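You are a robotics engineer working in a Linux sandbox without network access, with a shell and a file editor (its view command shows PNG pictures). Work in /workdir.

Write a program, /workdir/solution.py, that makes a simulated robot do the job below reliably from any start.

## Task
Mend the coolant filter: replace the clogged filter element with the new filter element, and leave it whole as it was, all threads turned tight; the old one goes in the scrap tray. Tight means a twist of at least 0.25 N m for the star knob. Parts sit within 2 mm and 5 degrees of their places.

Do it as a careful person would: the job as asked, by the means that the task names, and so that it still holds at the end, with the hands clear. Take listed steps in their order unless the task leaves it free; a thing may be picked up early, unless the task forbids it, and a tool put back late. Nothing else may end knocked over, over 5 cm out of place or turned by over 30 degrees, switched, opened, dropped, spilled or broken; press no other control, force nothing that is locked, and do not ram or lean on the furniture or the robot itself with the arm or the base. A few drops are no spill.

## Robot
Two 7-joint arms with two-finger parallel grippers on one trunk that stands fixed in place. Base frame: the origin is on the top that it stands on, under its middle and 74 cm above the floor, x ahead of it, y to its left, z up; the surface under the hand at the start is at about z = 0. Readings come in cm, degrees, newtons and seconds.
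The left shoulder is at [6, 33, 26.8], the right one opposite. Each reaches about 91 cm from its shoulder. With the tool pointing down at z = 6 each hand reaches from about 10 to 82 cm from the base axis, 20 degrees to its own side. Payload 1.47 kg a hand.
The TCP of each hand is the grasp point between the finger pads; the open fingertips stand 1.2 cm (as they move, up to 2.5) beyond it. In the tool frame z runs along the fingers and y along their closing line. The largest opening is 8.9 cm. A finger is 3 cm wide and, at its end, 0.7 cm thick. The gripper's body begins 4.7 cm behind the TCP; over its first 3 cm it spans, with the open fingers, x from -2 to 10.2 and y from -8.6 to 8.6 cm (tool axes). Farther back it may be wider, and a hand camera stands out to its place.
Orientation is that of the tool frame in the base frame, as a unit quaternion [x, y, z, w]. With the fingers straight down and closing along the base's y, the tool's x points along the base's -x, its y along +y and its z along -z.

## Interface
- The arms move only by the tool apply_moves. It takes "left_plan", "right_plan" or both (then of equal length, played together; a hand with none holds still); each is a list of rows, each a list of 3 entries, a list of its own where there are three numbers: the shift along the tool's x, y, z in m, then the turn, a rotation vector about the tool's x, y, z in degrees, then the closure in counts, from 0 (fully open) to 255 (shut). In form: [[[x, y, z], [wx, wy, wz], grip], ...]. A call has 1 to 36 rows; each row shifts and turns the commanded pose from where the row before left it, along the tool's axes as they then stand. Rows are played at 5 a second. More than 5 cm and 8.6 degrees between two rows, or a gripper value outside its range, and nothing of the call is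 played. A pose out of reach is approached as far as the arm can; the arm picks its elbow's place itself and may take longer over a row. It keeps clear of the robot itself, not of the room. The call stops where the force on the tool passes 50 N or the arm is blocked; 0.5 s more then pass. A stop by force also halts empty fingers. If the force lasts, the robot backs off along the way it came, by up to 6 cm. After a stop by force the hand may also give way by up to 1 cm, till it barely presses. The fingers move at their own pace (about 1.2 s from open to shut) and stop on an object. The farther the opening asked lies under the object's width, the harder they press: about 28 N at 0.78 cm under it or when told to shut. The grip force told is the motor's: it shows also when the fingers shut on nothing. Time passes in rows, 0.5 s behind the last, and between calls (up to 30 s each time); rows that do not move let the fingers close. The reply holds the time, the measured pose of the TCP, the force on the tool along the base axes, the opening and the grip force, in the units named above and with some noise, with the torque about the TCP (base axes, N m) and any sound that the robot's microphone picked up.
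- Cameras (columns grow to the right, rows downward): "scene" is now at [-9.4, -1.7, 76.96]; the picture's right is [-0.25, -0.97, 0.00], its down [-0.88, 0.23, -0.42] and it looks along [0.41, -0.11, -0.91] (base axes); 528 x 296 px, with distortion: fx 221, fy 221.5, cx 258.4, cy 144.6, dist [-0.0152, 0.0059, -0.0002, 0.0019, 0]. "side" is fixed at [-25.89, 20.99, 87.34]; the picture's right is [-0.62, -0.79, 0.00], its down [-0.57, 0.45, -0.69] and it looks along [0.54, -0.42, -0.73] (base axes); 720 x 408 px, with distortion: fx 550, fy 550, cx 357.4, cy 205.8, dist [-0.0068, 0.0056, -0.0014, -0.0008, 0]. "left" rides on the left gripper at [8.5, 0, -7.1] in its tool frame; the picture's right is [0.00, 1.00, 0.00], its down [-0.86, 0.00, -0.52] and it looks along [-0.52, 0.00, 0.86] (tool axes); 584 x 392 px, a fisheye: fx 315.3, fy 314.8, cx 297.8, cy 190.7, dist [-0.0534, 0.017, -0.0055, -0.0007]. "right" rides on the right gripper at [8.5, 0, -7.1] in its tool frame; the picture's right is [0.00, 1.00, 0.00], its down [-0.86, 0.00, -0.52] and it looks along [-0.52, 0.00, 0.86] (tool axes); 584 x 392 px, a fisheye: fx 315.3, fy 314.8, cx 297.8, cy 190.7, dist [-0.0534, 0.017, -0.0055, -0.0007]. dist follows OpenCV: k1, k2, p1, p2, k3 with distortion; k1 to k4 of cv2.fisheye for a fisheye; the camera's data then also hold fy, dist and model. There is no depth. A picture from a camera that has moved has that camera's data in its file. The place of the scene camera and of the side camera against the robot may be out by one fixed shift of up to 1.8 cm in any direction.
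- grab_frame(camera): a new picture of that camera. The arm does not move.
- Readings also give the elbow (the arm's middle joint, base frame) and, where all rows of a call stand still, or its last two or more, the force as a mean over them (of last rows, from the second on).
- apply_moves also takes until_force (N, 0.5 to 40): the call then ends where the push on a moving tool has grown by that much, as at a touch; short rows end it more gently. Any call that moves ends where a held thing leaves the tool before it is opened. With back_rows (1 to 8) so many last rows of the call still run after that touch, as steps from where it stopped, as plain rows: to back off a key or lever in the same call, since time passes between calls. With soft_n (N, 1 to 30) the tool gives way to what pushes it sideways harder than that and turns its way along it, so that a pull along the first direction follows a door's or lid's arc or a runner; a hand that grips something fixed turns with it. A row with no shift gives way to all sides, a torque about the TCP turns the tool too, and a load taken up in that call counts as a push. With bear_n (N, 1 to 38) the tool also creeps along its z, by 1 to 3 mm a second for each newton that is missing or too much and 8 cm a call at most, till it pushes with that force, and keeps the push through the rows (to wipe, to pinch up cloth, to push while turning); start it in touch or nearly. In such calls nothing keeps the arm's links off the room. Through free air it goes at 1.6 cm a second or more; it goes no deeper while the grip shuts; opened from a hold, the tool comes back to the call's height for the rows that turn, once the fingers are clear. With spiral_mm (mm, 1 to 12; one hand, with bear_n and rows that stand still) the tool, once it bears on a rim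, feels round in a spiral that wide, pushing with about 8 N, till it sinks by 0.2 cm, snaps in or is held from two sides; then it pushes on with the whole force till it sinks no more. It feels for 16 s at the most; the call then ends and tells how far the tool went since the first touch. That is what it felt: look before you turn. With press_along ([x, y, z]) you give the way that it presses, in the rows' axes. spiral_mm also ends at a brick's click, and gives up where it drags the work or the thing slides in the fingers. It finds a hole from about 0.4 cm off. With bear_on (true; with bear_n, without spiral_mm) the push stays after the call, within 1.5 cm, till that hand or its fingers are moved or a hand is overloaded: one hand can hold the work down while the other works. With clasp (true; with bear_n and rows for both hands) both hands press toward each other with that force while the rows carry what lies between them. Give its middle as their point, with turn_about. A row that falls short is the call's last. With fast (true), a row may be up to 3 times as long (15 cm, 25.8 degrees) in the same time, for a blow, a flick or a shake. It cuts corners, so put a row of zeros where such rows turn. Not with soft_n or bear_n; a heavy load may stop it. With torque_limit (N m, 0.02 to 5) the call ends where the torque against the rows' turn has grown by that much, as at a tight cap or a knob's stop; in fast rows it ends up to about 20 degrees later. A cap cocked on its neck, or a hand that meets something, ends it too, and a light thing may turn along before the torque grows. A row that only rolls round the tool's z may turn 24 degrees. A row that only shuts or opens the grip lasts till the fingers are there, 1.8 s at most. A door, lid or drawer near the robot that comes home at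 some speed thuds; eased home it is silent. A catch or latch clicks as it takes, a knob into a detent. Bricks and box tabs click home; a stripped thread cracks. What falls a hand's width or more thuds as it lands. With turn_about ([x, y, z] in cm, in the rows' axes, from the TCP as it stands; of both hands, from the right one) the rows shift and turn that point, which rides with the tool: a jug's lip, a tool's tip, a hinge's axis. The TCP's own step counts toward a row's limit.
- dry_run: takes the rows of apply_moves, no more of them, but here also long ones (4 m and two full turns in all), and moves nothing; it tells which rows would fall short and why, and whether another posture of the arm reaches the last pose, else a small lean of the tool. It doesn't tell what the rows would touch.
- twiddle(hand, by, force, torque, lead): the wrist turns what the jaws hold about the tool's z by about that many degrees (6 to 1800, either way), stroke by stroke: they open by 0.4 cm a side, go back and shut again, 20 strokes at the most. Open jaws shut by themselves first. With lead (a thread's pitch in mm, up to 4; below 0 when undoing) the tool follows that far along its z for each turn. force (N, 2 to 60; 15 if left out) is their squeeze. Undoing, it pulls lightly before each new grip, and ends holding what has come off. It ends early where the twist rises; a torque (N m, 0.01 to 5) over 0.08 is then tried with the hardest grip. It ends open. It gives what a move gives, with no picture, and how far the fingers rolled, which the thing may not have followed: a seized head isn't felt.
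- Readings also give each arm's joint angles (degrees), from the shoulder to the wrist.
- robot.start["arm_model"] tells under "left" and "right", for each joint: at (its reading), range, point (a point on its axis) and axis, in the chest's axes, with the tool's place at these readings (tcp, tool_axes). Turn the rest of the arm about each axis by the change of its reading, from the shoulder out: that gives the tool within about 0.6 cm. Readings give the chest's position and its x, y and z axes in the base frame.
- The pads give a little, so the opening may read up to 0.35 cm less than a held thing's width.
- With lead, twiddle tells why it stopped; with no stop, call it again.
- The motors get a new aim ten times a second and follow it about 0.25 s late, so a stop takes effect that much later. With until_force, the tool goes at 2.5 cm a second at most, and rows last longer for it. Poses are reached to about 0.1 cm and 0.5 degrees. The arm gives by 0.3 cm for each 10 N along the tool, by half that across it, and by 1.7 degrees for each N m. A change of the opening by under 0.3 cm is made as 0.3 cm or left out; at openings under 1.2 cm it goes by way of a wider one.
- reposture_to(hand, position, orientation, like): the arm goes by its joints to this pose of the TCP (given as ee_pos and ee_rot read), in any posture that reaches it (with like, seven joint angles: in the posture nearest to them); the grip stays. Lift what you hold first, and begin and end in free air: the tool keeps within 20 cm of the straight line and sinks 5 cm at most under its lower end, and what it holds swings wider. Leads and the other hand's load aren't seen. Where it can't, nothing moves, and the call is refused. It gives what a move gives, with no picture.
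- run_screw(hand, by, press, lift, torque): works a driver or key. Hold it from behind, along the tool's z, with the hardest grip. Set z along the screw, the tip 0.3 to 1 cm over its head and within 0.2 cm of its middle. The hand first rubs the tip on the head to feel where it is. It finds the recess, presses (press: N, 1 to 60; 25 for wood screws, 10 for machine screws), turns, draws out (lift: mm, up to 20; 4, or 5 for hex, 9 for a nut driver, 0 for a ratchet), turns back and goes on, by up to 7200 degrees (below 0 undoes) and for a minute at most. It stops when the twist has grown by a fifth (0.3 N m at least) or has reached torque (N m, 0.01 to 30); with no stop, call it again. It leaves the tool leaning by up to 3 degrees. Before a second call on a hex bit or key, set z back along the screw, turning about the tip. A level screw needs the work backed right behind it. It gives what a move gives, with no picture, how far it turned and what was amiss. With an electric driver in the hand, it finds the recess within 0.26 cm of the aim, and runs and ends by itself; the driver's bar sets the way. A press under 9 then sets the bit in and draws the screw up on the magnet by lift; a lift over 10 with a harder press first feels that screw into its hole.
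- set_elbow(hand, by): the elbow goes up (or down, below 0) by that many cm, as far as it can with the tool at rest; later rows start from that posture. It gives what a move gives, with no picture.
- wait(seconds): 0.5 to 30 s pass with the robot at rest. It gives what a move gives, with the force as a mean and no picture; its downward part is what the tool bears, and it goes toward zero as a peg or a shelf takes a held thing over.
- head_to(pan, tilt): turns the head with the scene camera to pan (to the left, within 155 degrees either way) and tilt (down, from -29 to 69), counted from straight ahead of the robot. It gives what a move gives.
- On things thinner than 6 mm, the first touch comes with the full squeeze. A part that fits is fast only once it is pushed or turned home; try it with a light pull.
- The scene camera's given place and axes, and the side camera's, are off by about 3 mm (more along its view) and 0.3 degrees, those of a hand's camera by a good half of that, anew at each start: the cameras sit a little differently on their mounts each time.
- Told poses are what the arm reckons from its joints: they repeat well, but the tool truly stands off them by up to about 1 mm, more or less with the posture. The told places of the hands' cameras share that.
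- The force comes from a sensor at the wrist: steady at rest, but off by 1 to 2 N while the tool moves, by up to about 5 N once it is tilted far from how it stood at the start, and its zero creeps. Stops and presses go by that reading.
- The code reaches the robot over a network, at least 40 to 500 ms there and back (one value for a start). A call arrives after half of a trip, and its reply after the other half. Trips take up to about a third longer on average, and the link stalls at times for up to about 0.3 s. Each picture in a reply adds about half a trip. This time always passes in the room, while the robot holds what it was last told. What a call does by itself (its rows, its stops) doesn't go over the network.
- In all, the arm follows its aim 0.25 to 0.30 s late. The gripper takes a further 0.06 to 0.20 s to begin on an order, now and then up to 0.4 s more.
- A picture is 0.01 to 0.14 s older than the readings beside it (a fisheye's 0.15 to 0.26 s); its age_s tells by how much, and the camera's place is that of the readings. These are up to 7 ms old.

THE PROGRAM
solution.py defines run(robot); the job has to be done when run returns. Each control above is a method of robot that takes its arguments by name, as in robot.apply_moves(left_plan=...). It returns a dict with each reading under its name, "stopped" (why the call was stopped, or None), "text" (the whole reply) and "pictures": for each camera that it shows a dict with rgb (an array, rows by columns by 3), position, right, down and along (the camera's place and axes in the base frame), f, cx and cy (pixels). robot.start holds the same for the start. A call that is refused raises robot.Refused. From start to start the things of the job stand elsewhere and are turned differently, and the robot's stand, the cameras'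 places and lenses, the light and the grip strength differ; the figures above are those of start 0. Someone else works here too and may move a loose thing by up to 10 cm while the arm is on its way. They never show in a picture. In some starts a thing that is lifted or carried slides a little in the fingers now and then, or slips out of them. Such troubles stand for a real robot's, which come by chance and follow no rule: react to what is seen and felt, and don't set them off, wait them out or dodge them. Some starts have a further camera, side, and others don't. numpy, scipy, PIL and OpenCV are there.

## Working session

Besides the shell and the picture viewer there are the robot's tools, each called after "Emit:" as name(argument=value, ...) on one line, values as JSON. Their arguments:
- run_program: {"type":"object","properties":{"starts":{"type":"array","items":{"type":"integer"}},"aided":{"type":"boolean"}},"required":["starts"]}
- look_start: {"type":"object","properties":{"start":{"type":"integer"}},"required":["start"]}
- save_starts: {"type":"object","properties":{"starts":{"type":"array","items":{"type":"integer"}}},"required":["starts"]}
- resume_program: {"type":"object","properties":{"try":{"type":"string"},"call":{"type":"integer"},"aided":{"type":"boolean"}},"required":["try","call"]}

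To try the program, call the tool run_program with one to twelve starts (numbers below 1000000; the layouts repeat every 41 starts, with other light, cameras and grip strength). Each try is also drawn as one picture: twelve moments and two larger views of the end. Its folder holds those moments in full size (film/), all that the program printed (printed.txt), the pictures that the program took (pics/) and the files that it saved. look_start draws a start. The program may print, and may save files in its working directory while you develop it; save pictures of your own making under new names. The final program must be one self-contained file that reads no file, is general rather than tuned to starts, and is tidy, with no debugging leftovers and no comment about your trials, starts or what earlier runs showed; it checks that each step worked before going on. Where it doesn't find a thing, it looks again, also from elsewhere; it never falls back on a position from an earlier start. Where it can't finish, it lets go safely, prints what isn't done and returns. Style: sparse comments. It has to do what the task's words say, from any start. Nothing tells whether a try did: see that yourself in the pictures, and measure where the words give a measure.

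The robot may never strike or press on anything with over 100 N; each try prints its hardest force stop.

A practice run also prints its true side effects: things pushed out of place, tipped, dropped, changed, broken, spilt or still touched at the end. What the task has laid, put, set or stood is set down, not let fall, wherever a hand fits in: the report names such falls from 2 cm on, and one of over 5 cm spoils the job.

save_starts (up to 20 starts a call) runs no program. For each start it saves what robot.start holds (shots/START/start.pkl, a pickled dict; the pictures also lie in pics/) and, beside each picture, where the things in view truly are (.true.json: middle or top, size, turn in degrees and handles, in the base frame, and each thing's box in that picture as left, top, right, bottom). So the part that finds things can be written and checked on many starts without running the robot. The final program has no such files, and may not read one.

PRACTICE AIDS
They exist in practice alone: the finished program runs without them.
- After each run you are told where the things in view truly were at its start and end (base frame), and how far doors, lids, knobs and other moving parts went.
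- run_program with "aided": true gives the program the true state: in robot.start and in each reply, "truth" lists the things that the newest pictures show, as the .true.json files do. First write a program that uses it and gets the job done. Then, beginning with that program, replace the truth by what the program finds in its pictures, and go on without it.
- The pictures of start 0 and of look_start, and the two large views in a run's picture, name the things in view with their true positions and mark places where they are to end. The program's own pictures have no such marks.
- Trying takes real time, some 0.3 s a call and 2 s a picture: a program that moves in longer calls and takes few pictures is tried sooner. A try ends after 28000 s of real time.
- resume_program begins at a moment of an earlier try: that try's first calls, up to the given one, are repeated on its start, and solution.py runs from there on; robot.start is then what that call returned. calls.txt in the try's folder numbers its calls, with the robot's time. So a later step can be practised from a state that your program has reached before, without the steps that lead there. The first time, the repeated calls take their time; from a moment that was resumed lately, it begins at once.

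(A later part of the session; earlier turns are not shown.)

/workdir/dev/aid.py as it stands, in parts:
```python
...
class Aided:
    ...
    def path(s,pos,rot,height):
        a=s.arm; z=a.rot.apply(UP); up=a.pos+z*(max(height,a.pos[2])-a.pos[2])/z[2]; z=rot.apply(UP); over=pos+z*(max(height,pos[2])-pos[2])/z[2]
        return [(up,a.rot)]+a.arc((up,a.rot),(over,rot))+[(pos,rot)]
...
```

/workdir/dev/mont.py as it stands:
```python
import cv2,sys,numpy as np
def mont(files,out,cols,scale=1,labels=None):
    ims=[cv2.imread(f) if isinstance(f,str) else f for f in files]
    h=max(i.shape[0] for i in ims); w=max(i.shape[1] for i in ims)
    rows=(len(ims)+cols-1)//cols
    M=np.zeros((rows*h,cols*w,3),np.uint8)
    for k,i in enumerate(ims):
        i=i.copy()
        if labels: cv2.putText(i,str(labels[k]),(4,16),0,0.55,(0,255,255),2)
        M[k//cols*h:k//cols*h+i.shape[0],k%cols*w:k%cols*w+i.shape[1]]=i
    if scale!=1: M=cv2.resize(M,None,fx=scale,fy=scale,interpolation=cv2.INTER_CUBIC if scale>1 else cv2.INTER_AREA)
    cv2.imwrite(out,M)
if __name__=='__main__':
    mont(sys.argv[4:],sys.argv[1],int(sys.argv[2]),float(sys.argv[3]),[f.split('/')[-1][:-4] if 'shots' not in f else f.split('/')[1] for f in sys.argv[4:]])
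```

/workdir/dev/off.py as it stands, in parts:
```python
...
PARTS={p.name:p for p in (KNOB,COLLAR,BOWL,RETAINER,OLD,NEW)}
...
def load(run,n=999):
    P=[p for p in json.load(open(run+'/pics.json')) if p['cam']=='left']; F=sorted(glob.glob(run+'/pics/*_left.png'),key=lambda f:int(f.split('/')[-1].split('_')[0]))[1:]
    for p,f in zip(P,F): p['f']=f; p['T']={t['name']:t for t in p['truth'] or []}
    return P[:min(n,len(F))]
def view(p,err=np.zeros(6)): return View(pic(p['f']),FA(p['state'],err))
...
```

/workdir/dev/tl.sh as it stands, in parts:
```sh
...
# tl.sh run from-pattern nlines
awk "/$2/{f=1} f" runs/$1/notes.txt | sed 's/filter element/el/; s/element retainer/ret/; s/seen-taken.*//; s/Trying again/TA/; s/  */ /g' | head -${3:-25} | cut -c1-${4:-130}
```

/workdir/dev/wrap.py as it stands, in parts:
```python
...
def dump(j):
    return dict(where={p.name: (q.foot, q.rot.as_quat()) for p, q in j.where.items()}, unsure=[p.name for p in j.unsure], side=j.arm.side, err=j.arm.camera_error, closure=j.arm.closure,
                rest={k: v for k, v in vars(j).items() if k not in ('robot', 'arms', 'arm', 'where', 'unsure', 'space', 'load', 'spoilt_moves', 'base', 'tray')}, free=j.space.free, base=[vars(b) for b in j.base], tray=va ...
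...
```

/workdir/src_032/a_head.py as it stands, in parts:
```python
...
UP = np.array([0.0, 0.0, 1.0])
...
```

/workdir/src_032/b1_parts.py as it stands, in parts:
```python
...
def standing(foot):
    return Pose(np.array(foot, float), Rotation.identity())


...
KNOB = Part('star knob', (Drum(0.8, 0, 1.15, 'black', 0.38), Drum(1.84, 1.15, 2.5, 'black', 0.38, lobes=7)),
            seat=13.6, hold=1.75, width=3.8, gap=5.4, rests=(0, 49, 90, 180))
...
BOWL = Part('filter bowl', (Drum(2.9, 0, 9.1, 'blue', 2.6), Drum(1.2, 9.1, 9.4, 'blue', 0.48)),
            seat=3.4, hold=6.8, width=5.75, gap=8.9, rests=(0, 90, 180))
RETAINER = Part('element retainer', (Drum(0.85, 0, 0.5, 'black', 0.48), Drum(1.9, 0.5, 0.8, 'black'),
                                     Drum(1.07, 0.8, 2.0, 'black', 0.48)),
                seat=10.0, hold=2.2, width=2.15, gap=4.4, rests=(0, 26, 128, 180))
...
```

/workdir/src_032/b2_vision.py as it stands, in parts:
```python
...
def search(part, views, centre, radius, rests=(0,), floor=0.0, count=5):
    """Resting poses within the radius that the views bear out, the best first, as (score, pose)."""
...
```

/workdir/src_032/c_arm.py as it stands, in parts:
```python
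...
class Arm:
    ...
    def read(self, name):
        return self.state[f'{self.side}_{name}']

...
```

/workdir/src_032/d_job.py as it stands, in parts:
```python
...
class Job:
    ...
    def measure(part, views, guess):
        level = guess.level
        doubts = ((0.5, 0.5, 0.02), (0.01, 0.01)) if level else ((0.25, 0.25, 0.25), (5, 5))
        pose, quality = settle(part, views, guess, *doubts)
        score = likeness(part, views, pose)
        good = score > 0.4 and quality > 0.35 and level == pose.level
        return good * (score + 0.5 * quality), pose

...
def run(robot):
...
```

View /workdir/runs/032_start190/film.png

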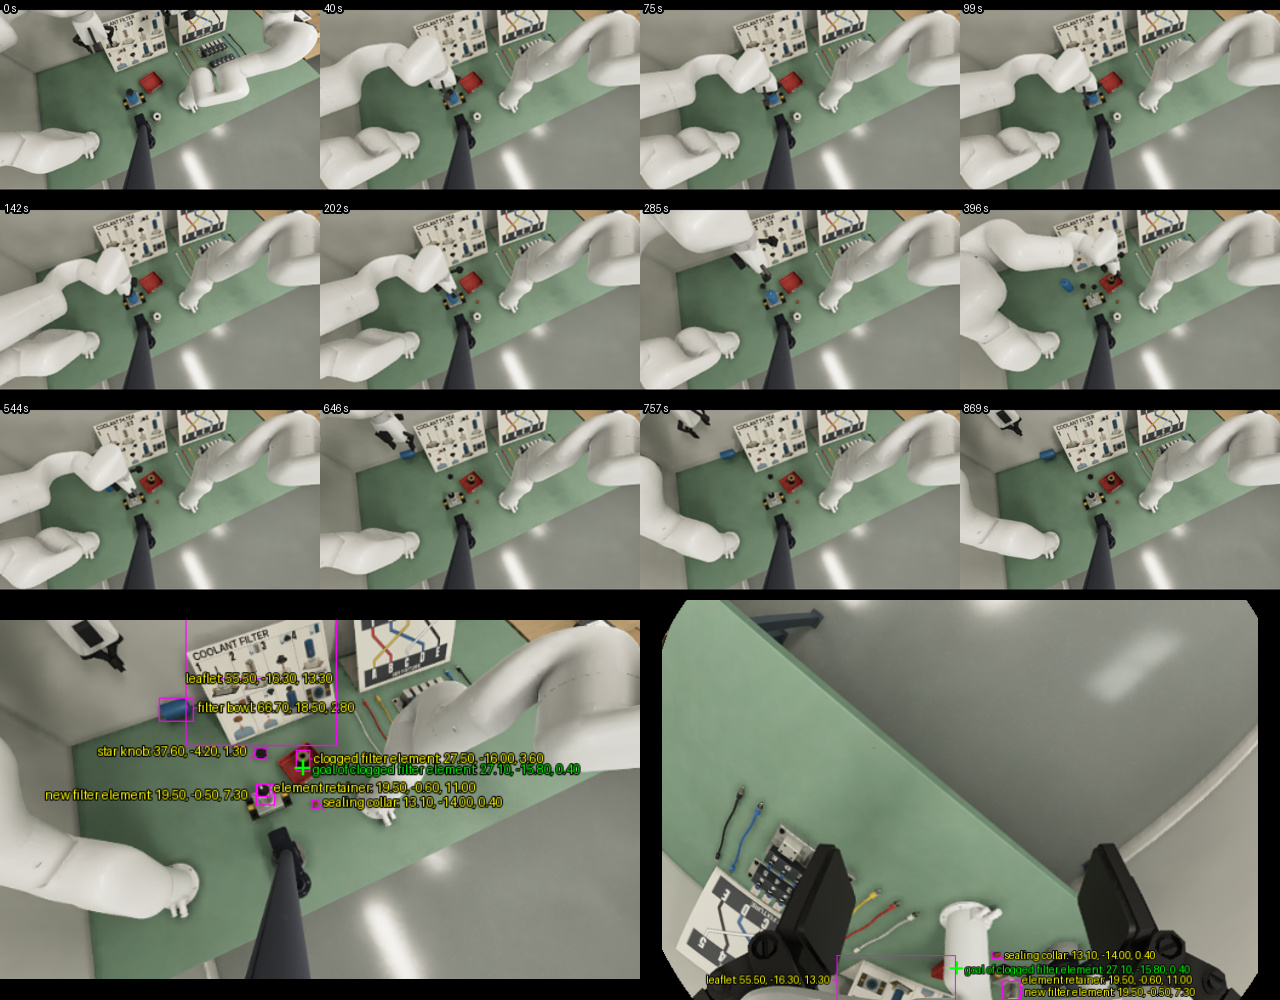

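```bash
cd /workdir && cat dev/off.py; grep -n "def likeness" -A22 src/b2_vision.py; grep -n "^def search" -A45 src/b2_vision.py; awk '/STEP 8/{f=1} f' runs/032_start166/notes.txt | cut -c1-170 | head -40; awk '/STEP 10/{f=1} f' runs/032_start169/notes.txt | cut -c1-170 | head -60
```

```text
import json,glob,time,sys
for f in ('a_head','b1_parts','b2_vision','c_arm','d_job'): exec(open(f'/workdir/src/{f}.py').read())
from mont import mont
np.set_printoptions(precision=2,suppress=True,linewidth=170)
PARTS={p.name:p for p in (KNOB,COLLAR,BOWL,RETAINER,OLD,NEW)}
class FA:
    def __init__(s,st,err,side='left'): s.pos=np.array(st[side+'_ee_pos']); s.rot=Rotation.from_quat(st[side+'_ee_rot']); s.width=st[side+'_gripper_width']; s.camera_error=err
def pic(f):
    p=json.load(open(f[:-4]+'.json')); p['rgb']=cv2.imread(f)[...,::-1].copy(); return p
def load(run,n=999):
    P=[p for p in json.load(open(run+'/pics.json')) if p['cam']=='left']; F=sorted(glob.glob(run+'/pics/*_left.png'),key=lambda f:int(f.split('/')[-1].split('_')[0]))[1:]
    for p,f in zip(P,F): p['f']=f; p['T']={t['name']:t for t in p['truth'] or []}
    return P[:min(n,len(F))]
def view(p,err=np.zeros(6)): return View(pic(p['f']),FA(p['state'],err))
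def draw(v,part,pose,half=None,n=330,mask=True):
    c=pose.at(part.height/2); half=half or np.hypot(part.radius,part.height/2)*1.35
    px=v.project(c[None])[0]; h=int(half/np.linalg.norm(c-v.eye)*v.focal[0])+1; k=n/(2*h)
    M=np.array([[k,0,n/2-k*px[0]],[0,k,n/2-k*px[1]]]); im=cv2.warpAffine((255*(v.rgb/255)**.6).astype(np.uint8)[...,::-1],M,(n,n),flags=cv2.INTER_CUBIC)
    if mask:
        m=cv2.warpAffine(v.clear,M,(n,n))<.5; im[cv2.morphologyEx(m.astype(np.uint8),cv2.MORPH_GRADIENT,np.ones((2,2)))>0]=(255,0,255)
    for q in v.project(outline(part,pose,v.eye)[0]): cv2.circle(im,tuple(int(round(x)) for x in M@[*q,1]),1,(0,255,255),-1)
    return im
174:def likeness(part, views, pose):
175-    return agreement([Patch(v, part, pose.at(part.height / 2), 0.8 * part.radius + 0.5) for v in views], pose)
176-
177-
178-def hull_points(part, pose, margin=0.0):
179-    ring = toward(np.arange(0, 360, 30))
180-    local = [(d.radius + margin) * ring + z * UP for d in part.drums for z in (d.low, d.high)]
181-    return pose.foot + pose.rot.apply(np.vstack(local))
182-
183-
184-def outline(part, pose, eye):
185-    """Visible points on the borders of the part's colours, their outward normals and the colour inside."""
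186-    angle = (np.arange(56) + 0.5) * 2 * np.pi / 56
187-    turn = pose.rot.as_matrix()
188-    local_eye = (eye - pose.foot) @ turn
189-    points, tangents, colours, lobed = [], [], [], []
190-    for drum in part.drums:
191-        def ring(a, z):
192-            return star(drum, a)[:, None] * toward(np.degrees(a)) + z * UP
193-        curves = [(ring(angle, z), ring(angle + 0.01, z) - ring(angle - 0.01, z), drum.colour)
194-                  for z in (drum.low, drum.high)]
195-        away = np.hypot(*local_eye[:2])
196-        if away > drum.radius and not drum.lobes:
331:def search(part, views, centre, radius, rests=(0,), floor=0.0, count=5):
332-    """Resting poses within the radius that the views bear out, the best first, as (score, pose)."""
333-    places = []
334-    for view in views:
335-        for tilt in (0, 90) if part.tall and len(rests) > 1 else rests[:1]:
336-            for place in spots_like(part, view, centre, radius, floor, tilt, count):
337-                if all(apart(place, other) > 0.6 * part.radius for other in places):
338-                    places.append(place)
339-    trials = []
340-    for place in places:
341-        middle = place + min(part.height, 3 * part.radius) / 2 * UP
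342-        patches = [Patch(view, part, middle, 0.8 * part.radius + 0.5) for view in views]
343-        patches = [p for p in patches if p.clear.mean() > 0.2]
344-        if patches:
345-            starts = [sorted(((agreement(patches, resting(part, place, tilt, b)), b)
346-                              for b in (range(0, 360, 30) if tilt % 180 else [0])), reverse=True) for tilt in rests]
347-            trials.append((max(starts)[0][0], place, patches, starts))
348-    found = []
349-    steps = part.radius * np.array([0.3, 0.12, 0.05])
350-    for _, place, patches, starts in sorted(trials, key=lambda t: -t[0])[:count]:
351-        for tilt, bearings in zip(rests, starts):
352-            rough = [climb(part, patches, place, tilt, b, steps[:1]) for _, b in bearings[:12 if radius < 10 else 3]]
353-            for _, *state in sorted(rough, key=lambda r: -r[0])[:2]:
354-                score, *state = climb(part, patches, *state, steps[1:])
355-                found.append((score, resting(part, *state)))
356-    distinct = []
357-    for score, pose in sorted(found, key=lambda f: -f[0]):
358-        if all(apart(pose.foot, p.foot) > 0.6 * part.radius or between(pose.axis, p.axis) > 20 for _, p in distinct):
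359-            distinct.append((score, pose))
360-    return distinct
361-
362-
363-def find_tray(views, centre, radius):
364-    """The red tray, or None."""
365-    grid = plane_grid(centre, radius + 10, 0.5, 1.7)
366-    red, clear = np.sum([view.plan_view(['red'], grid) for view in views], 0)
367-    evidence = (2 * red - clear) / np.maximum(clear, 1)
368-    best, tray = 0.3, None
369-    for yaw in range(0, 180, 5):
370-        outside = Block(np.zeros(3), 0, 0, TRAY, yaw).distance(plane_grid((0, 0), 11, 0.5, 0))
371-        kernel = ramp(0.4 - outside, 0.8)
372-        response = cv2.filter2D(evidence, -1, kernel / kernel.sum(), borderType=cv2.BORDER_CONSTANT)
373-        if response.max() > best:
374-            middle = at_height(grid.reshape(-1, 3)[response.argmax()], TRAY_FLOOR)
375-            best, tray = response.max(), Block(middle, TRAY_TOP, 0, TRAY, yaw, hollow=True)
376-    return tray
[343 t662] STEP 8 fit the filter bowl  real 1328
[344 t662]     move 10.3 polar [  47.   76.    4. -124.  -32.] overhang -29
[349 t671]   confirm filter bowl True [17.1  79.02  3.  ] err [ 0.   -0.08  0.1 ] tilt 90/90
[355 t681]   took filter bowl w 5.81 [17.12 79.03  3.  ] err [ 0.02 -0.07  0.1 ] tilt 90/90 seen-taken [0.02 0.03 0.26] -2.2
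[357 t683]     move 8.1 polar [  49.   46.    5. -136.   58.] overhang -29
[362 t694] DROP filter bowl at [36.7  70.02 21.81]
Trying again: the left arm could not go on
[372 t709]   inspect filter bowl [66.9  83.25  2.9 ] -> 1.29 [67.13 83.33  2.8 ] err [ 0.23  0.03 -0.1 ] tilt 87/90
[372 t709] seek filter bowl [67.13 83.33  2.8 ] err [ 0.23  0.03 -0.1 ] tilt 87/90
[377 t709]     move 46.3 polar [  78.   38.    4. -139.  -20.] overhang -35
[397 t758]   inspect filter bowl [67.86 82.99  2.9 ] -> 1.32 [67.78 82.88  3.06] err [ 0.08 -0.02  0.16] tilt 88/90
[397 t758] seek filter bowl [67.78 82.88  3.06] err [ 0.08 -0.02  0.16] tilt 88/90
[401 t758]     move 49.3 polar [  78.   38.    4. -136.  -20.] overhang -34
[427 t814]   inspect filter bowl [66.63 81.15  2.9 ] -> 1.25 [66.63 81.16  3.01] err [ 0.03 -0.04  0.11] tilt 89/90
[427 t814] seek filter bowl [66.63 81.16  3.01] err [ 0.03 -0.04  0.11] tilt 89/90
[428 t814]     move 38.4 polar [  78.   39.    4. -138.  -20.] overhang -35
[433 t832]   confirm filter bowl True [66.53 81.07  3.01] err [-0.07 -0.13  0.11] tilt 90/90
[440 t843]   took filter bowl w 5.7 [66.11 81.14  3.01] err [ 0.01 -0.06  0.11] tilt 90/90 seen-taken [ 0.11 -0.02  0.08] -1.6
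[442 t846]     move 8.1 polar [  49.   44.    4. -136.   60.] overhang -29
[450 t859]   load filter bowl w 5.7 [40.93 66.02 12.17] err [0.03 0.12 0.07] tilt 10/10  
[455 t867]   confirm filter bowl True [41.11 66.59  4.7 ] err [ 0.01 -0.11 -0.  ] tilt 0/0
[477 t902]   inspect filter bowl [41.12 66.75  4.7 ] -> 1.35 [41.14 66.68  4.74] err [ 0.04 -0.02  0.04] tilt 0/0
[477 t902] seek filter bowl [41.14 66.68  4.74] err [ 0.04 -0.02  0.04] tilt 0/0
[480 t913]   confirm filter bowl True [41.13 66.71  4.74] err [0.03 0.01 0.04] tilt 0/0
[487 t924]   took filter bowl w 5.77 [41.13 66.71  4.74] err [0.03 0.01 0.04] tilt 0/0 seen-taken [ 0.15 -0.01 -0.25] 0.9
[492 t931]   load filter bowl w 5.77 [29.54 49.48 20.21] err [ 0.04 -0.02  0.01] tilt 0/0  
[497 t943]   confirm filter bowl True [29.54 49.45  8.1 ] err [-0.06 -0.05  0.  ] tilt 0/0
[497 t943] STEP 9 fit the sealing collar  real 1834
[501 t950]   confirm sealing collar True [21.03 63.06  0.4 ] err [ 0.03 -0.04  0.  ] tilt 0/0
[508 t961]   took sealing collar w 2.37 [20.99 63.08  0.4 ] err [-0.01 -0.02  0.  ] tilt 0/0 seen-taken [-0.15  0.03  0.06] 2.1
[512 t966]   load sealing collar w 2.37 [29.52 49.45 16.04] err [ 0.02 -0.05  0.04] tilt 0/0  
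[517 t973]   confirm sealing collar True [29.54 49.45 13.2 ] err [-0.06  0.05  0.  ] tilt 0/0
[517 t973] STEP 10 fit the star knob  real 1889
[521 t981]   confirm star knob False [30.05 63.97  1.25] err [ 3.05  3.77 -0.25] tilt 0/49
[540 t1033]   inspect star knob [27.04 60.13  1.45] -> 1.32 [27.   60.23  1.42] err [ 0.    0.03 -0.08] tilt 51/49
[540 t1033] seek star knob [27.   60.23  1.42] err [ 0.    0.03 -0.08] tilt 51/49
[541 t1033]     move 26.1 polar [34. 52.  2. 13.  0.] overhang -30
[544 t1046]   confirm star knob True [26.94 60.18  1.42] err [-0.06 -0.02 -0.08] tilt 51/49
[551 t1057]   took star knob w 3.96 [26.94 60.18  1.42] err [-0.06 -0.02 -0.08] tilt 49/49 seen-taken [-0.1   0.03  0.07] 4.1
[553 t1061]     move 7.6 polar [48. 42.  2. 60.  0.] overhang -34
[530 t992] STEP 10 fit the star knob  real 1988
[534 t999]   confirm star knob False [27.07 -3.91  1.25] err [-0.63 -1.51 -0.25] tilt 0/49
[567 t1057]   inspect star knob [27.83 -1.99  1.25] -> 1.26 [27.63 -2.37  1.39] err [-0.07  0.03 -0.11] tilt 51/49
[567 t1057] seek star knob [27.63 -2.37  1.39] err [-0.07  0.03 -0.11] tilt 51/49
[568 t1057]     move 7.5 polar [ 42. -59.   3. -55.  15.] overhang -11
[574 t1070]   confirm star knob True [27.7  -2.3   1.39] err [-0.    0.1  -0.11] tilt 50/49
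[578 t1077]   took star knob w 3.86 [27.71 -2.31  1.39] err [ 0.01  0.09 -0.11] tilt 50/48 seen-taken [ 0.07 -0.   -0.12] -0.7
[580 t1080]     move 6.1 polar [ 48. -61.   3.  88. -30.] overhang -16
[585 t1092] DROP star knob at [29.11 -8.25 18.95]
Trying again: the left arm could not go on
[608 t1145]   inspect star knob [ 13.59 -22.89   1.25] -> 1.24 [ 13.89 -22.75   1.24] err [-0.01  0.05 -0.06] tilt 180/180
[608 t1145] seek star knob [ 13.89 -22.75   1.24] err [-0.01  0.05 -0.06] tilt 180/180
[609 t1145]     move 49.2 polar [ 56. -83.   3.  91. -15.] overhang -23
[613 t1162]   confirm star knob True [ 13.78 -22.84   1.24] err [-0.12 -0.04 -0.06] tilt 180/180
[620 t1173]   took star knob w 3.86 [ 13.79 -22.86   1.24] err [-0.11  0.04 -0.06] tilt 180/180 seen-taken [-0.16  0.    0.19] 1.9
[622 t1176]     move 8.3 polar [ 47. -61.   3. -62.  60.] overhang -15
[629 t1190]   load star knob w 3.86 [28.05 -9.86 10.04] err [0.05 0.14 0.34] tilt 101/105 SLID 
[634 t1197]   confirm star knob True [29.07 -8.37  1.84] err [0.17 0.23 0.34] tilt 83/47
[635 t1197]     move 9.3 polar [ 47. -61.   3. -61. -20.] overhang -19
[643 t1208]   confirm star knob True [28.97 -8.53  1.84] err [0.07 0.07 0.34] tilt 64/47
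[644 t1208]     move 7.6 polar [ 47. -61.   3. -64. -20.] overhang -19
[646 t1211]   confirm star knob True [28.9  -8.63  1.84] err [-0.   -0.03  0.34] tilt 58/47
[653 t1221]   took star knob w 3.78 [28.85 -8.59  1.84] err [-0.05  0.01  0.34] tilt 58/47 seen-taken [-0.07 -0.    0.03] -0.7
[655 t1223]     move 5.9 polar [ 49. -64.   3. 136.  38.] overhang -26
[661 t1237]   load star knob w 3.78 [ 27.99 -10.03   9.64] err [-0.11 -0.33  0.44] tilt 18/11 SLID 
[666 t1245]   confirm star knob True [ 27.72 -10.55   1.25] err [-0.08 -0.35 -0.25] tilt 0/47
[673 t1259]   confirm star knob True [ 27.64 -10.38   1.25] err [-0.16 -0.18 -0.25] tilt 0/47
[680 t1269]   took star knob w 3.98 [ 27.63 -10.38   1.25] err [-0.27 -0.18 -0.25] tilt 0/47 seen-taken [ 0.03  0.01 -0.06] 1.6
[684 t1279]   load star knob w 3.98 [ 14.47 -10.57  16.76] err [ 0.27 -0.07 -0.24] tilt 0/47  UNSURE
[687 t1288]   load star knob w 3.98 [26.95 -6.92  8.21] err [-0.25 -0.22 -0.19] tilt 0/47  
[692 t1296]   confirm star knob True [27.17 -7.18  1.25] err [-0.23 -0.28 -0.25] tilt 0/47
[696 t1302]   confirm star knob True [27.15 -7.03  1.25] err [-0.25 -0.13 -0.25] tilt 0/47
[702 t1312]   took star knob w 3.98 [27.21 -7.    1.25] err [-0.19 -0.2  -0.25] tilt 0/47 seen-taken [ 0.05 -0.   -0.06] 5.7
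[706 t1321]   load star knob w 3.98 [ 14.5  -10.52  16.92] err [ 0.2  -0.02 -0.08] tilt 5/47 SLID 
[725 t1363]   confirm star knob False [ 14.47 -10.48  14.85] err [-20.63   2.52  13.35] tilt 0/48
Trying again: star knob: it is not between the fingers
[745 t1417]   inspect star knob [ 35.25 -13.03   1.45] -> 1.04 [ 35.42 -12.81   1.25] err [ 0.32  0.19 -0.25] tilt 180/48
[745 t1417] seek star knob [ 35.42 -12.81   1.25] err [ 0.32  0.19 -0.25] tilt 180/48
[746 t1417]     move 46.9 polar [  55.  -57.    3. -105.  -30.] overhang -21
[751 t1431]   confirm star knob False [ 35.42 -12.81   1.25] err [ 0.32  0.19 -0.25] tilt 180/48
[774 t1488]   inspect star knob [ 35.72 -12.51   1.45] -> 1.05 [ 35.4  -12.79   1.25] err [ 0.3   0.21 -0.25] tilt 180/48
[774 t1488] seek star knob [ 35.4  -12.79   1.25] err [ 0.3   0.21 -0.25] tilt 180/48
[775 t1488]     move 49.0 polar [  55.  -57.    3. -135.  -15.] overhang -18
[779 t1503]   confirm star knob False [ 35.4  -12.79   1.25] err [ 0.3   0.21 -0.25] tilt 180/48
[783 t1510]   took star knob w 4.02 [ 35.39 -12.84   1.25] err [ 0.19  0.26 -0.25] tilt 180/48 seen-taken [0. 0. 0.] 0.0
[785 t1513]     move 8.3 polar [ 47. -61.   3. -62.  60.] overhang -15
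[792 t1525]   load star knob w 4.02 [ 28.01 -10.06   9.83] err [-0.29  0.04 -0.27] tilt 105/111  UNSURE
[793 t1525]     move 14.2 polar [ 47. -50.   3. -77.  60.] overhang -11
[803 t1539]   load star knob w 4.02 [35.38 -3.49  9.34] err [ 0.08  0.61 -0.66] tilt 96/111 SLID 
[808 t1548]   confirm star knob True [35.02 -4.98  1.84] err [-0.08 -0.18 -0.06] tilt 97/90
[809 t1548]     move 25.0 polar [ 48. -52.   3. 143. -20.] overhang -12
[817 t1565]   confirm star knob True [35.11 -4.89  1.84] err [ 0.01 -0.09 -0.06] tilt 92/90
[824 t1576]   took star knob w 4.06 [35.1  -4.89  1.84] err [-0.2  -0.09 -0.06] tilt 92/90 seen-taken [-0.06  0.02 -0.17] 2.0
[826 t1579]     move 12.9 polar [ 47. -53.   3. 106.  60.] overhang -27
[833 t1590]   load star knob w 4.06 [34.97 -3.99  8.91] err [-0.13  0.11 -0.09] tilt 12/16  
[838 t1597]   confirm star knob True [34.98 -4.39  1.25] err [-0.02  0.01 -0.05] tilt 0/0
[846 t1613]   confirm star knob True [34.94 -4.39  1.25] err [-0.06  0.01 -0.05] tilt 0/0
[853 t1624]   took star knob w 3.82 [34.87 -4.4   1.25] err [-0.03  0.   -0.05] tilt 0/0 seen-taken [-0.13  0.    0.01] -0.1
[857 t1632]   load star knob w 3.82 [ 14.61 -10.47  16.95] err [ 0.01 -0.07  0.05] tilt 0/0  
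Trying again: the knob did not take the thread
```

```bash
cd /workdir && for s in 186 192 129 166 168 169 171 172 173; do echo "$s: $(grep DROP runs/032_start$s/notes.txt | sed 's/.*DROP //' | tr '\n' ';')"; done; awk '$1>=492 && $1<=497' runs/032_start166/log.txt | cut -c1-220; echo; awk '$1>=857 && $1<=868' runs/032_start169/log.txt | cut -c1-260;  awk '/STEP 10/{f=1} f' runs/032_start169/notes.txt | cut -c1-170 | tail -14; grep -i -E "drop|fell|fall" runs/032_start166/printed.txt | head
```

```text
186: element retainer at [15.77 -6.86 19.  ];sealing collar at [ 17.14 -10.69  17.98];star knob at [28.63 -1.63 18.49];
192: sealing collar at [ 19.99 -18.97   9.62];element retainer at [28.24 -3.39 18.94];
129: star knob at [26.12 -4.76 18.47];clogged filter element at [ 25.5  -20.12  21.78];new filter element at [15.44 -4.79 22.  ];
166: filter bowl at [38.98 60.92 23.46];clogged filter element at [30.74 39.27 21.9 ];filter bowl at [36.7  70.02 21.81];
168: star knob at [30.31  5.46 18.48];clogged filter element at [ 28.55 -19.93  13.89];star knob at [41.19  2.69 31.54];
169: new filter element at [ 20.47 -11.9   22.02];filter bowl at [22.22 -7.67 23.66];star knob at [29.11 -8.25 18.95];
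171: star knob at [24.39  1.65 18.44];sealing collar at [31.01 -6.97 17.96];filter bowl at [31.07 -1.96 23.49];
172: clogged filter element at [ 25.9  -27.12  19.34];new filter element at [24.44 -5.44 22.  ];sealing collar at [36.06  1.06 18.07];
173: clogged filter element at [ 31.75 -29.    19.25];element retainer at [ 27.38 -13.46  19.02];
492 look<check_load<fit<one PIC
493 attempt<trim<fit<one apply l  t 933.7 [29.63, 49.49, 23.06] F [0.09, -0.03, -1.64] Tz 0.01 w 5.77 26.9 J [-46, -38, 10, 149, 6, 68, -6] 
494 feel<fit<one apply l {'until_force': 6} t 939.6 [29.63, 49.53, 11.61] F [0.0, 0.1, -1.4] Tz 0.01 w 5.77 27.5 J [-45, -26, 11, 162, 7, 45, -5] stopped in row 25 (left hand): the force on the tool changed by as much as
495 grip<release<fit<one apply l  t 941.3 [29.63, 49.53, 11.6] F [0.04, -0.06, -0.13] Tz 0.01 w 8.88 0.1 J [-45, -26, 11, 162, 7, 44, -5] 
496 attempt<release<fit<one apply l  t 943.0 [29.62, 49.54, 18.42] F [-0.15, -0.28, 0.11] Tz 0.01 w 8.88 0.1 J [-44, -35, 9, 155, 6, 60, -5] 
497 look<confirm<fit<one PIC

857 look<check_load<fit<one PIC
858 attempt<trim<fit<one apply l  t 1634.1 [14.36, -10.56, 17.96] F [0.76, 0.47, 0.39] Tz 0.03 w 3.82 27.8 J [62, -2, 17, 127, 1, 55, 154] 
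859 attempt<trim<fit<one apply l  t 1635.4 [14.47, -10.56, 17.93] F [0.65, 0.39, 0.38] Tz 0.02 w 3.82 27.9 J [62, -2, 17, 128, 1, 54, 154] 
860 attempt<trim<fit<one apply l  t 1636.7 [14.47, -10.57, 17.94] F [0.6, 0.39, 0.4] Tz 0.02 w 3.82 27.6 J [62, -2, 17, 128, 1, 54, 154] 
861 feel<fit<one apply l {'until_force': 6} t 1638.0 [14.48, -10.52, 17.48] F [0.7, 0.4, 0.9] Tz 0.03 w 3.82 28.0 J [62, -1, 17, 128, 0, 54, 154] stopped in row 3 (left hand): the force on the tool changed by as much as was asked; the commanded pose now lies o
862 screw_on<fit<one apply l {'bear_n': 5} t 1642.2 [14.46, -10.53, 17.47] F [0.46, 1.69, 4.73] Tz 0.03 w 3.82 27.7 J [60, -1, 19, 127, 0, 54, -155] 
863 screw_on<fit<one apply l  t 1643.5 [14.47, -10.5, 17.49] F [1.03, 0.81, 1.55] Tz 0.02 w 3.82 28.2 J [60, -1, 19, 128, 1, 54, -155] 
864 is_loose<screw_on<fit<one apply l  t 1645.0 [14.47, -10.5, 17.69] F [0.75, 0.54, 0.31] Tz 0.03 w 3.82 28.5 J [60, -2, 19, 127, 1, 54, -155] 
865 attempt<lift<recover<one apply l  t 1646.3 [14.47, -10.53, 18.4] F [0.62, 0.54, 0.49] Tz 0.02 w 3.82 27.8 J [60, -2, 19, 127, 1, 55, -155] 
867 attempt<lower_onto<set_down<recover apply l  t 1654.1 [31.04, -0.91, 10.09] F [1.15, -0.03, 0.05] Tz 0.02 w 3.82 27.7 J [39, 2, 14, 137, -1, 40, 1] 
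868 look<check_load<lower_onto<set_down PIC
[846 t1613]   confirm star knob True [34.94 -4.39  1.25] err [-0.06  0.01 -0.05] tilt 0/0
[853 t1624]   took star knob w 3.82 [34.87 -4.4   1.25] err [-0.03  0.   -0.05] tilt 0/0 seen-taken [-0.13  0.    0.01] -0.1
[857 t1632]   load star knob w 3.82 [ 14.61 -10.47  16.95] err [ 0.01 -0.07  0.05] tilt 0/0  
Trying again: the knob did not take the thread
[868 t1654]   load star knob w 3.82 [31.09 -0.97  8.31] err [-0.01  0.03  0.01] tilt 0/4  
[873 t1661]   confirm star knob True [30.95 -0.93  1.25] err [-0.05  0.07 -0.05] tilt 0/0
[876 t1665]   confirm star knob True [30.93 -0.91  1.25] err [-0.07  0.09 -0.05] tilt 0/0
[881 t1673]   took star knob w 3.82 [30.96 -0.88  1.25] err [-0.04  0.02 -0.05] tilt 0/0 seen-taken [-0.08 -0.   -0.04] -0.2
[885 t1680]   load star knob w 3.82 [ 14.43 -10.48  16.86] err [-0.07 -0.08 -0.04] tilt 0/0  
[936 t1794]   confirm star knob True [ 14.47 -10.48  14.85] err [-0.03  0.02  0.05] tilt 0/0
[936 t1794] STEP 11 check that the clogged element is in the tray  real 3428
[945 t1810] tray [ 24.47 -28.98   0.4 ] 85 [24.4, -28.8, 1.5] -96.0
The filter has its new element, and the knob is tight at 0.42 N m.
[946 t1813] END real 3463 {'apply_moves': 2271, 'reposture_to': 7, 'dry_run': 330, 'grab_frame': 415, 'wait': 9} cpu 313
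```

```bash
cd /workdir && for d in runs/02[79]_start* runs/03[02]_start*; do awk -v d=$d '/STEP/{s=$4} /left the tool|slipped/{printf "%s step %s | ", d, s; getline; getline; print substr($0,1,110)}' $d/notes.txt; done; for d in runs/03[02]_start*; do awk -v d=${d#runs/} '/STEP/{s=$4} /DROP/{printf "%s s%s %s %s; ", d, s, $4, $5}' $d/notes.txt; echo; done | grep -E "bowl"; awk '/STEP 3/{f=1} /STEP 4/{f=0} f' runs/032_start166/notes.txt | cut -c1-150;  awk '$1>=450 && $1<=455' runs/032_start166/log.txt | cut -c1-200
```

```text
runs/027_start153 step 8 | [257 t450] seek filter bowl [48.15 25.33  4.73] err [0.05 0.03 0.03] tilt 0/0
runs/029_start177 step 8 | [271 t524] seek filter bowl [ 33.11 -16.16   4.73] err [-0.19 -0.06  0.03] tilt 0/0
runs/032_start166 step 10 | [692 t1348] seek star knob [42.9  79.54  1.25] err [ 0.   -0.06 -0.05] tilt 0/0
runs/032_start190 step 3 | [132 t242]   confirm filter bowl True [19.48 -0.54 10.58] err [-0.12 -0.04  0.28] tilt 0/7
runs/032_start190 step 3 | [171 t305]   confirm filter bowl True [19.48 -0.54  8.1 ] err [-0.02 -0.04  0.  ] tilt 0/0
030_start182 s3 filter bowl; 030_start182 s4 element retainer; 030_start182 s5 clogged filter; 
030_start189 s1 star knob; 030_start189 s2 sealing collar; 030_start189 s8 filter bowl; 
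030_start190 s7 element retainer; 030_start190 s8 filter bowl; 030_start190 s10 star knob; 
030_start191 s3 filter bowl; 030_start191 s8 filter bowl; 030_start191 s10 star knob; 
032_start166 s3 filter bowl; 032_start166 s5 clogged filter; 032_start166 s8 filter bowl; 
032_start167 s5 clogged filter; 032_start167 s8 filter bowl; 
032_start169 s6 new filter; 032_start169 s8 filter bowl; 032_start169 s10 star knob; 
032_start171 s1 star knob; 032_start171 s2 sealing collar; 032_start171 s8 filter bowl; 
032_start190 s7 element retainer; 032_start190 s8 filter bowl; 
032_start191 s3 filter bowl; 032_start191 s8 filter bowl; 
[108 t210] STEP 3 take off the filter bowl  real 410
[112 t215]   confirm filter bowl True [29.54 49.45  8.1 ] err [ 0.04 -0.05  0.  ] tilt 0/0
[118 t225]   took filter bowl w 5.74 [29.54 49.46  8.1 ] err [ 0.04 -0.04  0.  ] tilt 0/0 seen-taken [ 0.01 -0.02 -0.18] 0.1
[123 t238] DROP filter bowl at [38.98 60.92 23.46]
Trying again: the left arm could not go on
[142 t273]   inspect filter bowl [17.12 79.2   2.9 ] -> 1.35 [17.11 79.04  3.  ] err [ 0.01 -0.06  0.1 ] tilt 90/90
[142 t273] seek filter bowl [17.11 79.04  3.  ] err [ 0.01 -0.06  0.1 ] tilt 90/90
450 look<check_load<lower_onto<set_down PIC
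451 attempt<lower_onto<set_down<fit apply l  t 861.8 [41.05, 67.05, 5.38] F [0.11, 0.03, -1.66] Tz -0.01 w 5.7 28.2 J [-63, 62, 8, 61, 22, 109, -150] 
452 feel<lower_onto<set_down<fit apply l {'until_force': 4} t 863.4 [41.04, 67.02, 4.24] F [0.0, 0.1, -1.3] Tz 0.0 w 5.7 27.2 J [-63, 64, 8, 61, 22, 108, -151] stopped in row 4 (left hand): the force 
453 grip<release<lower_onto<set_down apply l  t 864.9 [41.04, 67.03, 4.36] F [-0.01, 0.17, -0.04] Tz 0.0 w 8.84 0.1 J [-63, 64, 8, 61, 22, 108, -151] 
454 attempt<release<lower_onto<set_down apply l  t 867.4 [41.0, 71.57, 7.03] F [-0.31, 0.3, 0.59] Tz -0.01 w 8.84 0.1 J [-68, 84, 38, 24, -1, 126, -137] 
455 look<confirm<lower_onto<set_down PIC
```

```bash
cd /workdir && awk '/STEP 10/{f=1} f' runs/032_start166/notes.txt | cut -c1-150 | tail -n +9; cat runs/032_start166/printed.txt | tail -5 | cut -c1-300; awk '/STEP 3/{f=1} /STEP 4/{f=0} f' runs/032_start190/notes.txt | cut -c1-150
```

```text
[555 t1067]   load star knob w 3.96 [41.99 65.04  8.45] err [-0.11 -0.06 -0.05] tilt 49/49  
[560 t1074]   confirm star knob True [42.13 65.1   1.45] err [ 0.03 -0.   -0.05] tilt 51/49
[561 t1074]     move 7.3 polar [49. 42.  3. 43. 15.] overhang -35
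[565 t1080]   confirm star knob True [42.11 65.14  1.45] err [ 0.01  0.04 -0.05] tilt 50/49
[572 t1091]   took star knob w 3.89 [42.22 65.13  1.45] err [ 0.02  0.03 -0.05] tilt 50/48 seen-taken [-0.06  0.01 -0.04] 0.0
[574 t1094]     move 6.0 polar [ 50.  42.   3.  -0. -30.] overhang -37
[579 t1102]   load star knob w 3.89 [41.96 65.04  9.39] err [ 0.06 -0.06 -0.01] tilt 5/3  
[584 t1109]   confirm star knob True [43.41 66.17  1.25] err [ 0.11  0.27 -0.25] tilt 0/48
[590 t1118]   confirm star knob True [43.38 66.26  1.25] err [ 0.08  0.36 -0.25] tilt 0/48
[597 t1130]   took star knob w 4.0 [43.3  66.35  1.25] err [ 0.1   0.45 -0.25] tilt 0/48 seen-taken [ 0.01  0.01 -0.17] 2.3
[602 t1141]   load star knob w 3.92 [29.6  49.56 17.1 ] err [-0.3  -0.24 -0.1 ] tilt 32/47 SLID 
[603 t1141]     move 7.7 polar [ 48.  42.   3. -61.  32.] overhang -30
[607 t1155]   load star knob w 3.92 [42.07 64.97  8.31] err [0.47 0.07 0.01] tilt 32/17  
[612 t1164]   confirm star knob True [42.   65.06  1.25] err [ 0.4  -0.04 -0.25] tilt 0/48
[616 t1172]   confirm star knob True [41.9  65.03  1.25] err [ 0.3  -0.07 -0.25] tilt 0/48
[623 t1183]   took star knob w 3.92 [41.9  65.03  1.25] err [ 0.3  -0.17 -0.25] tilt 0/48 seen-taken [0. 0. 0.] 0.0
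[627 t1194]   load star knob w 3.85 [29.4  49.51 16.85] err [-0.2   0.31 -0.25] tilt 0/51  UNSURE
[630 t1203]   load star knob w 3.85 [40.98 56.03  8.18] err [ 0.28 -0.27 -0.22] tilt 0/51  UNSURE
[635 t1212]   confirm star knob True [40.98 56.2   1.25] err [ 0.28 -0.1  -0.25] tilt 0/48
[639 t1217]   confirm star knob False [40.98 56.2   1.25] err [ 0.28 -0.1  -0.25] tilt 0/48
[658 t1270]   inspect star knob [40.73 56.28  1.45] -> 1.31 [40.69 56.28  1.48] err [-0.01 -0.02 -0.02] tilt 50/48
[658 t1270] seek star knob [40.69 56.28  1.48] err [-0.01 -0.02 -0.02] tilt 50/48
[659 t1270]     move 6.9 polar [ 42.  34.   2. -50.   0.] overhang -34
[662 t1280]   confirm star knob True [40.74 56.3   1.48] err [ 0.04  0.   -0.02] tilt 49/48
[669 t1291]   took star knob w 3.85 [40.72 56.22  1.48] err [ 0.02  0.02 -0.02] tilt 49/48 seen-taken [-0.13 -0.   -0.01] -3.0
[671 t1293]     move 7.9 polar [  49.   42.    3. -136.   49.] overhang -31
Trying again: stopped in row 17 (left hand): the held thing left the tool
[692 t1348]   inspect star knob [43.1  80.03  1.45] -> 1.3 [42.9  79.54  1.25] err [ 0.   -0.06 -0.05] tilt 0/0
[692 t1348] seek star knob [42.9  79.54  1.25] err [ 0.   -0.06 -0.05] tilt 0/0
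[696 t1362]   confirm star knob True [42.89 79.51  1.25] err [-0.01 -0.09 -0.05] tilt 0/0
[703 t1373]   took star knob w 3.89 [42.91 79.5   1.25] err [ 0.01 -0.   -0.05] tilt 0/0 seen-taken [-0.03 -0.   -0.06] -0.1
[707 t1381]   load star knob w 3.89 [29.52 49.44 16.71] err [ 0.02 -0.06  0.01] tilt 0/1  
[763 t1504]   confirm star knob True [29.54 49.45 14.85] err [ 0.04 -0.05  0.05] tilt 0/0
[763 t1504] STEP 11 check that the clogged element is in the tray  real 2871
[772 t1519] tray [22.04 27.95  0.4 ] 55 [22.2, 27.9, 1.5] -123.0
The filter has its new element, and the knob is tight at 0.48 N m.
[773 t1523] END real 2902 {'apply_moves': 1775, 'reposture_to': 10, 'dry_run': 307, 'grab_frame': 345, 'set_elbow': 47, 'wait': 14} cpu 283
Trying again: element retainer: the fingers did not close on it
Trying again: the left arm could not go on
Trying again: stopped in row 17 (left hand): the held thing left the tool
The filter has its new element, and the knob is tight at 0.48 N m.

[105 t195] STEP 3 take off the filter bowl  real 377
[109 t200]   confirm filter bowl True [19.48 -0.54  8.1 ] err [-0.02 -0.04  0.  ] tilt 0/0
[116 t211]   took filter bowl w 5.81 [19.54 -0.51  8.1 ] err [ 0.04 -0.01  0.  ] tilt 0/0 seen-taken [ 0.11 -0.01 -0.31] 0.7
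Trying again: stopped in row 10 (left hand): the held thing left the tool
[128 t234] seek filter bowl [19.48 -0.54 10.22] err [-0.12 -0.04 -0.08] tilt 0/7
[132 t242]   confirm filter bowl True [19.48 -0.54 10.58] err [-0.12 -0.04  0.28] tilt 0/7
[142 t257]   confirm filter bowl True [19.48 -0.54  8.1 ] err [-0.02 -0.04  0.  ] tilt 0/0
Trying again: filter bowl: it sits badly in the fingers
[147 t263]   confirm filter bowl True [19.48 -0.54  8.1 ] err [-0.02 -0.04  0.  ] tilt 0/0
[154 t274]   took filter bowl w 5.81 [19.46 -0.55  8.1 ] err [-0.04 -0.05  0.  ] tilt 0/0 seen-taken [ 0.11 -0.02 -0.32] 0.7
Trying again: stopped in row 9 (left hand): the held thing left the tool
[168 t299] seek filter bowl [19.48 -0.54  8.1 ] err [-0.02 -0.04  0.  ] tilt 0/0
[171 t305]   confirm filter bowl True [19.48 -0.54  8.1 ] err [-0.02 -0.04  0.  ] tilt 0/0
[176 t313]   took filter bowl w 5.78 [19.5  -0.53  8.1 ] err [-0.   -0.03 -0.  ] tilt 0/0 seen-taken [ 0.12 -0.01 -0.29] 0.6
[180 t322]   load filter bowl w 5.78 [35.01 12.08 11.77] err [ 0.01 -0.02 -0.03] tilt 0/0  
[185 t329]   confirm filter bowl True [35.02 11.94  4.7 ] err [ 0.02 -0.06 -0.  ] tilt 0/0
```

```bash
cd /workdir && cat > dev/cf4.py <<'E'
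import sys,re; sys.path.insert(0,'dev')
exec(open('dev/off.py').read())
def one(run):
    P={p['n']:p for p in load(run)}; out=[]
    for l in open(run+'/notes.txt'):
        m=re.match(r'\[(\d+) t\d+\]\s+confirm (.*) True \[(.*?)\] err \[.*\] tilt (\d+)/(\d+)( \(unseen\))?',l)
        if not m or m[6] or int(m[1]) not in P: continue
        part=PARTS[m[2]]; mid=np.array(m[3].split(),float); t,tt=int(m[4]),int(m[5])
        if t!=0 or abs(mid[2]-part.height/2)>0.1 or part.name not in (KNOB.name,BOWL.name,RETAINER.name): continue
        p=P[int(m[1])]; v=[view(p,np.array(p['err']))]
        s0=Job.measure(part,v,standing(mid-part.height/2*UP))[0]
        alt=[(Job.measure(part,v,q)[0],round(q.tilt)) for sc,q in search(part,v,mid,3,part.rests[1:],0.0)[:3]]
        out.append((part.name[-4:],tt,round(s0,2),max(alt,default=(0,0)),run[5:],m[1]))
    return out
import multiprocessing as mp,pickle
runs=sorted(glob.glob('runs/032_start*'))+sorted(glob.glob('runs/030_start*'))[:6]
with mp.Pool(2) as pool: R=sum(pool.map(one,runs,1),[])
pickle.dump(R,open('dev/cf4.pkl','wb'))
for name in ('knob','bowl','iner'):
    ok=[r for r in R if r[0]==name and r[1]<10]; bad=[r for r in R if r[0]==name and r[1]>=10]
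    print(name,len(ok),'s0 pct',np.percentile([r[2] for r in ok],[0,5,25,50]).round(2),'alt-s0',np.percentile([r[3][0]-r[2] for r in ok],[50,75,95,100]).round(2))
    for r in bad: print('   ',r[1],r[2],round(r[3][0],2),r[3][1],r[4],r[5])
E
time OMP_NUM_THREADS=1 python3 dev/cf4.py
```

```text
knob 38 s0 pct [1.1  1.12 1.16 1.17] alt-s0 [-0.16 -0.13 -0.1  -0.08]
    48 0.89 1.04 49 032_start166 584
    48 0.98 1.15 49 032_start166 590
    48 1.01 1.07 49 032_start166 612
    48 0.99 1.04 49 032_start166 616
    48 1.0 1.04 49 032_start166 635
    47 1.02 1.19 49 032_start169 666
    47 0.93 1.01 49 032_start169 673
    47 0.97 0.99 49 032_start169 692
    47 0.92 1.01 49 032_start169 696
bowl 36 s0 pct [1.07 1.16 1.24 1.27] alt-s0 [-0.18 -0.16 -0.09 -0.06]
    180 1.12 1.24 180 032_start167 322
    180 1.11 1.27 180 032_start167 326
    180 0.99 1.01 180 032_start169 383
iner 40 s0 pct [1.2  1.25 1.28 1.29] alt-s0 [-0.21 -0.15 -0.01  0.  ]
real	1m14.744s
user	2m11.726s
sys	0m1.643s
```

```bash
cd /workdir && cat dev/sim.py; ls -d runs/*/ck5.pkl | sed 's/runs\///; s/\/ck5.pkl//' | tr '\n' ' '
```

```text
import sys; sys.path.insert(0,'dev')
exec(open('dev/off.py').read())
import pickle
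from fk import s as S
class Fake:
    class Refused(Exception): pass
    def __init__(s): s.start=dict(S); s.st=dict(S); s.n=0; s.worst=-99; s.job=None
    def out(s):
        a=s.job.arms[0]; pos,rot=np.array(s.st['left_ee_pos']),Rotation.from_quat(s.st['left_ee_rot'])
        s.st['left_elbow']=a.shoulder+[0,0,29]; s.st.update(stopped=None,text=''); return dict(s.st)
    def apply_moves(s,left_plan,**k):
        assert 0<len(left_plan)<=36; s.n+=1; pos,rot=np.array(s.st['left_ee_pos'],float),Rotation.from_quat(s.st['left_ee_rot']); a=s.job.arm
        for sh,tu,g in left_plan:
            assert np.linalg.norm(sh)<=.05 and np.linalg.norm(tu)<=24
            pos=pos+rot.apply(np.array(sh)*100); rot=rot*Rotation.from_rotvec(tu,degrees=True); s.worst=max(s.worst,a.overhang(pos,rot))
        s.st.update(left_ee_pos=pos,left_ee_rot=rot.as_quat(),left_gripper_width=8.9-g*.0349 if g<255 else s.w); o=s.out()
        if 'until_force' in k and s.job.load: o['stopped']='force'; o['left_ee_pos']=s.st['left_ee_pos']=pos+1.2*UP
        return o
    def dry_run(s,left_plan):
        pos,rot=np.array(s.st['left_ee_pos'],float),Rotation.from_quat(s.st['left_ee_rot']); assert len(left_plan)<=36
        for sh,tu,g in left_plan:
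            pos=pos+rot.apply(np.array(sh)*100); rot=rot*Rotation.from_rotvec(tu,degrees=True)
            if not 17<np.linalg.norm(s.job.arm.links(pos,rot)[1])<64.5: return dict(text='fall short')
        return dict(text='')
    def set_elbow(s,**k): return s.out()
    def reposture_to(s,position,orientation,**k): s.st.update(left_ee_pos=position,left_ee_rot=orientation); return s.out()
class V:
    def plan_view(s,c,d): return np.ones(d.shape[:2]),np.ones(d.shape[:2])
def note_load(j,part,pose,gap):
    j.in_hand=lambda p,v,g:(g,1); j.look=lambda:None; _nl(j,part,pose,gap)
_nl=Job.note_load; Job.note_load=note_load; Job.confirm=lambda j,p:True; Job.check_load=lambda j:V()
Job.seek=lambda j,p:j.unsure.discard(p)
_ch=Job.choose
def ch(j,moves,*a,**k):
    m=_ch(j,moves,*a,**k)
    if m: j.robot.w=m.width or j.robot.w; j.log.append(f"{'put' if j.load else 'GET'} {m.cost:.0f} r{j.arm.polar(m.pos,m.rot)[0]:.0f} t{j.arm.polar(m.pos,m.rot)[3]:.0f} l{j.arm.polar(m.pos,m.rot)[4]:.0f}")
    if m and not j.load:
        pts=np.vstack([p+m.rot.apply(hand_points(round(m.gap,1))) for p in (m.pos,m.hover)]); dd=[(round(t.depth(pts),1),round(t.top)) for t in j.things(a[0])+j.body() if t.depth(pts)>.8]
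        sp=j.space.clash(pts); st=max(j.arm.strain(m.pos,m.rot),j.arm.strain(m.hover,m.rot))
        if dd or sp>3 or st>4: j.log[-1]+=f' <{dd} sp{sp:.0f} st{st:.0f}>'.replace('np.float64','')
    return m
Job.choose=ch
def make(run):
    r=Fake(); j=r.job=Job(r); d=pickle.load(open(f'runs/{run}/ck4.pkl','rb'))[1]; j.arm=j.arms[0]; j.axis=d['rest']['axis']; j.space.free=d['free']
    j.where={PARTS[n]:Pose(f,Rotation.from_quat(q)) for n,(f,q) in d['where'].items()}; j.tray=Block(d['rest']['tray'],3,0,TRAY,90,True)
    j.base=[Block(j.axis,top,0,half,90) for top,half in ((PLATE_TOP,PLATE),(BLOCK_TOP,BLOCK),(2.9,PORTS))]
    j.arm.beyond=j.space.beyond; j.arm.state=r.reposture_to(at_height(j.axis,25),attitude(j.arm.bearing(j.axis)).as_quat()); j.log=[]; return r,j
if __name__=='__main__':
    rng=np.random.default_rng(int(sys.argv[1]))
    for run in ('017_start9','017_start36','017_start28'):
        for k in range(10):
            r,j=make(run); part=[KNOB,COLLAR,BOWL,RETAINER,NEW][k%5]; tilt=rng.choice(part.rests[1:] if part is not COLLAR else [0])
            for _ in range(999):
                place=j.axis+rng.uniform(5,8 if k<5 else 30)*toward(rng.uniform(0,360)); pose=resting(part,place,tilt,rng.uniform(0,360)); h=hull_points(part,pose)
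                if all(b.depth(h)<1 for b in j.things(part)+j.body()) and place[0]>0: break
            j.where[part]=pose; t=time.time()
            try:
                for n in range(4):
                    j.grasp(part); j.lift()
                    if j.load.is_square(): break
                    j.set_down()
            except Trouble as e: j.log.append(str(e))
            print(run[9:],part.name.split()[-1][:4],tilt,(place-j.axis)[:2].round(),'|',' ; '.join(j.log),'| over',round(r.worst),'calls',r.n,f'{time.time()-t:.0f}s')
014_start0 014_start14 014_start2 014_start5 016_start0 016_start1 016_start13 016_start15 016_start17 016_start18 016_start25 016_start26 016_start3 016_start31 016_start32 016_start8 017_start1 017_start20 017_start22 017_start28 017_start36 017_start39 017_start4 017_start6 017_start7 017_start9 023_start10 023_start12 023_start16 023_start19 023_start20 023_start28 023_start36 023_start4 023_start43 023_start5 023_start9 024_start11 024_start16 024_start21 024_start23 024_start24 024_start27 024_start29 024_start33 024_start34 024_start35 024_start38 026_start134 026_start135 026_start136 026_start137 026_start138 026_start139 026_start140 026_start141 026_start142 026_start143 026_start144 026_start145 027_start146 027_start147 027_start148 027_start149 027_start150 027_start151 027_start152 027_start153 027_start154 027_start155 027_start156 027_start157 029_start158 029_start159 029_start161 029_start162 029_start164 029_start165 029_start176 029_start177 029_start178 029_start179 029_start180 029_start181 030_start182 030_start183 030_start184 030_start185 030_start186 030_start188 030_start189 030_start190 030_start191 030_start192 030_start193 032_start129 032_start166 032_start167 032_start168 032_start169 032_start171 032_start172 032_start173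 032_start186 032_start190 032_start191 032_start192 
```

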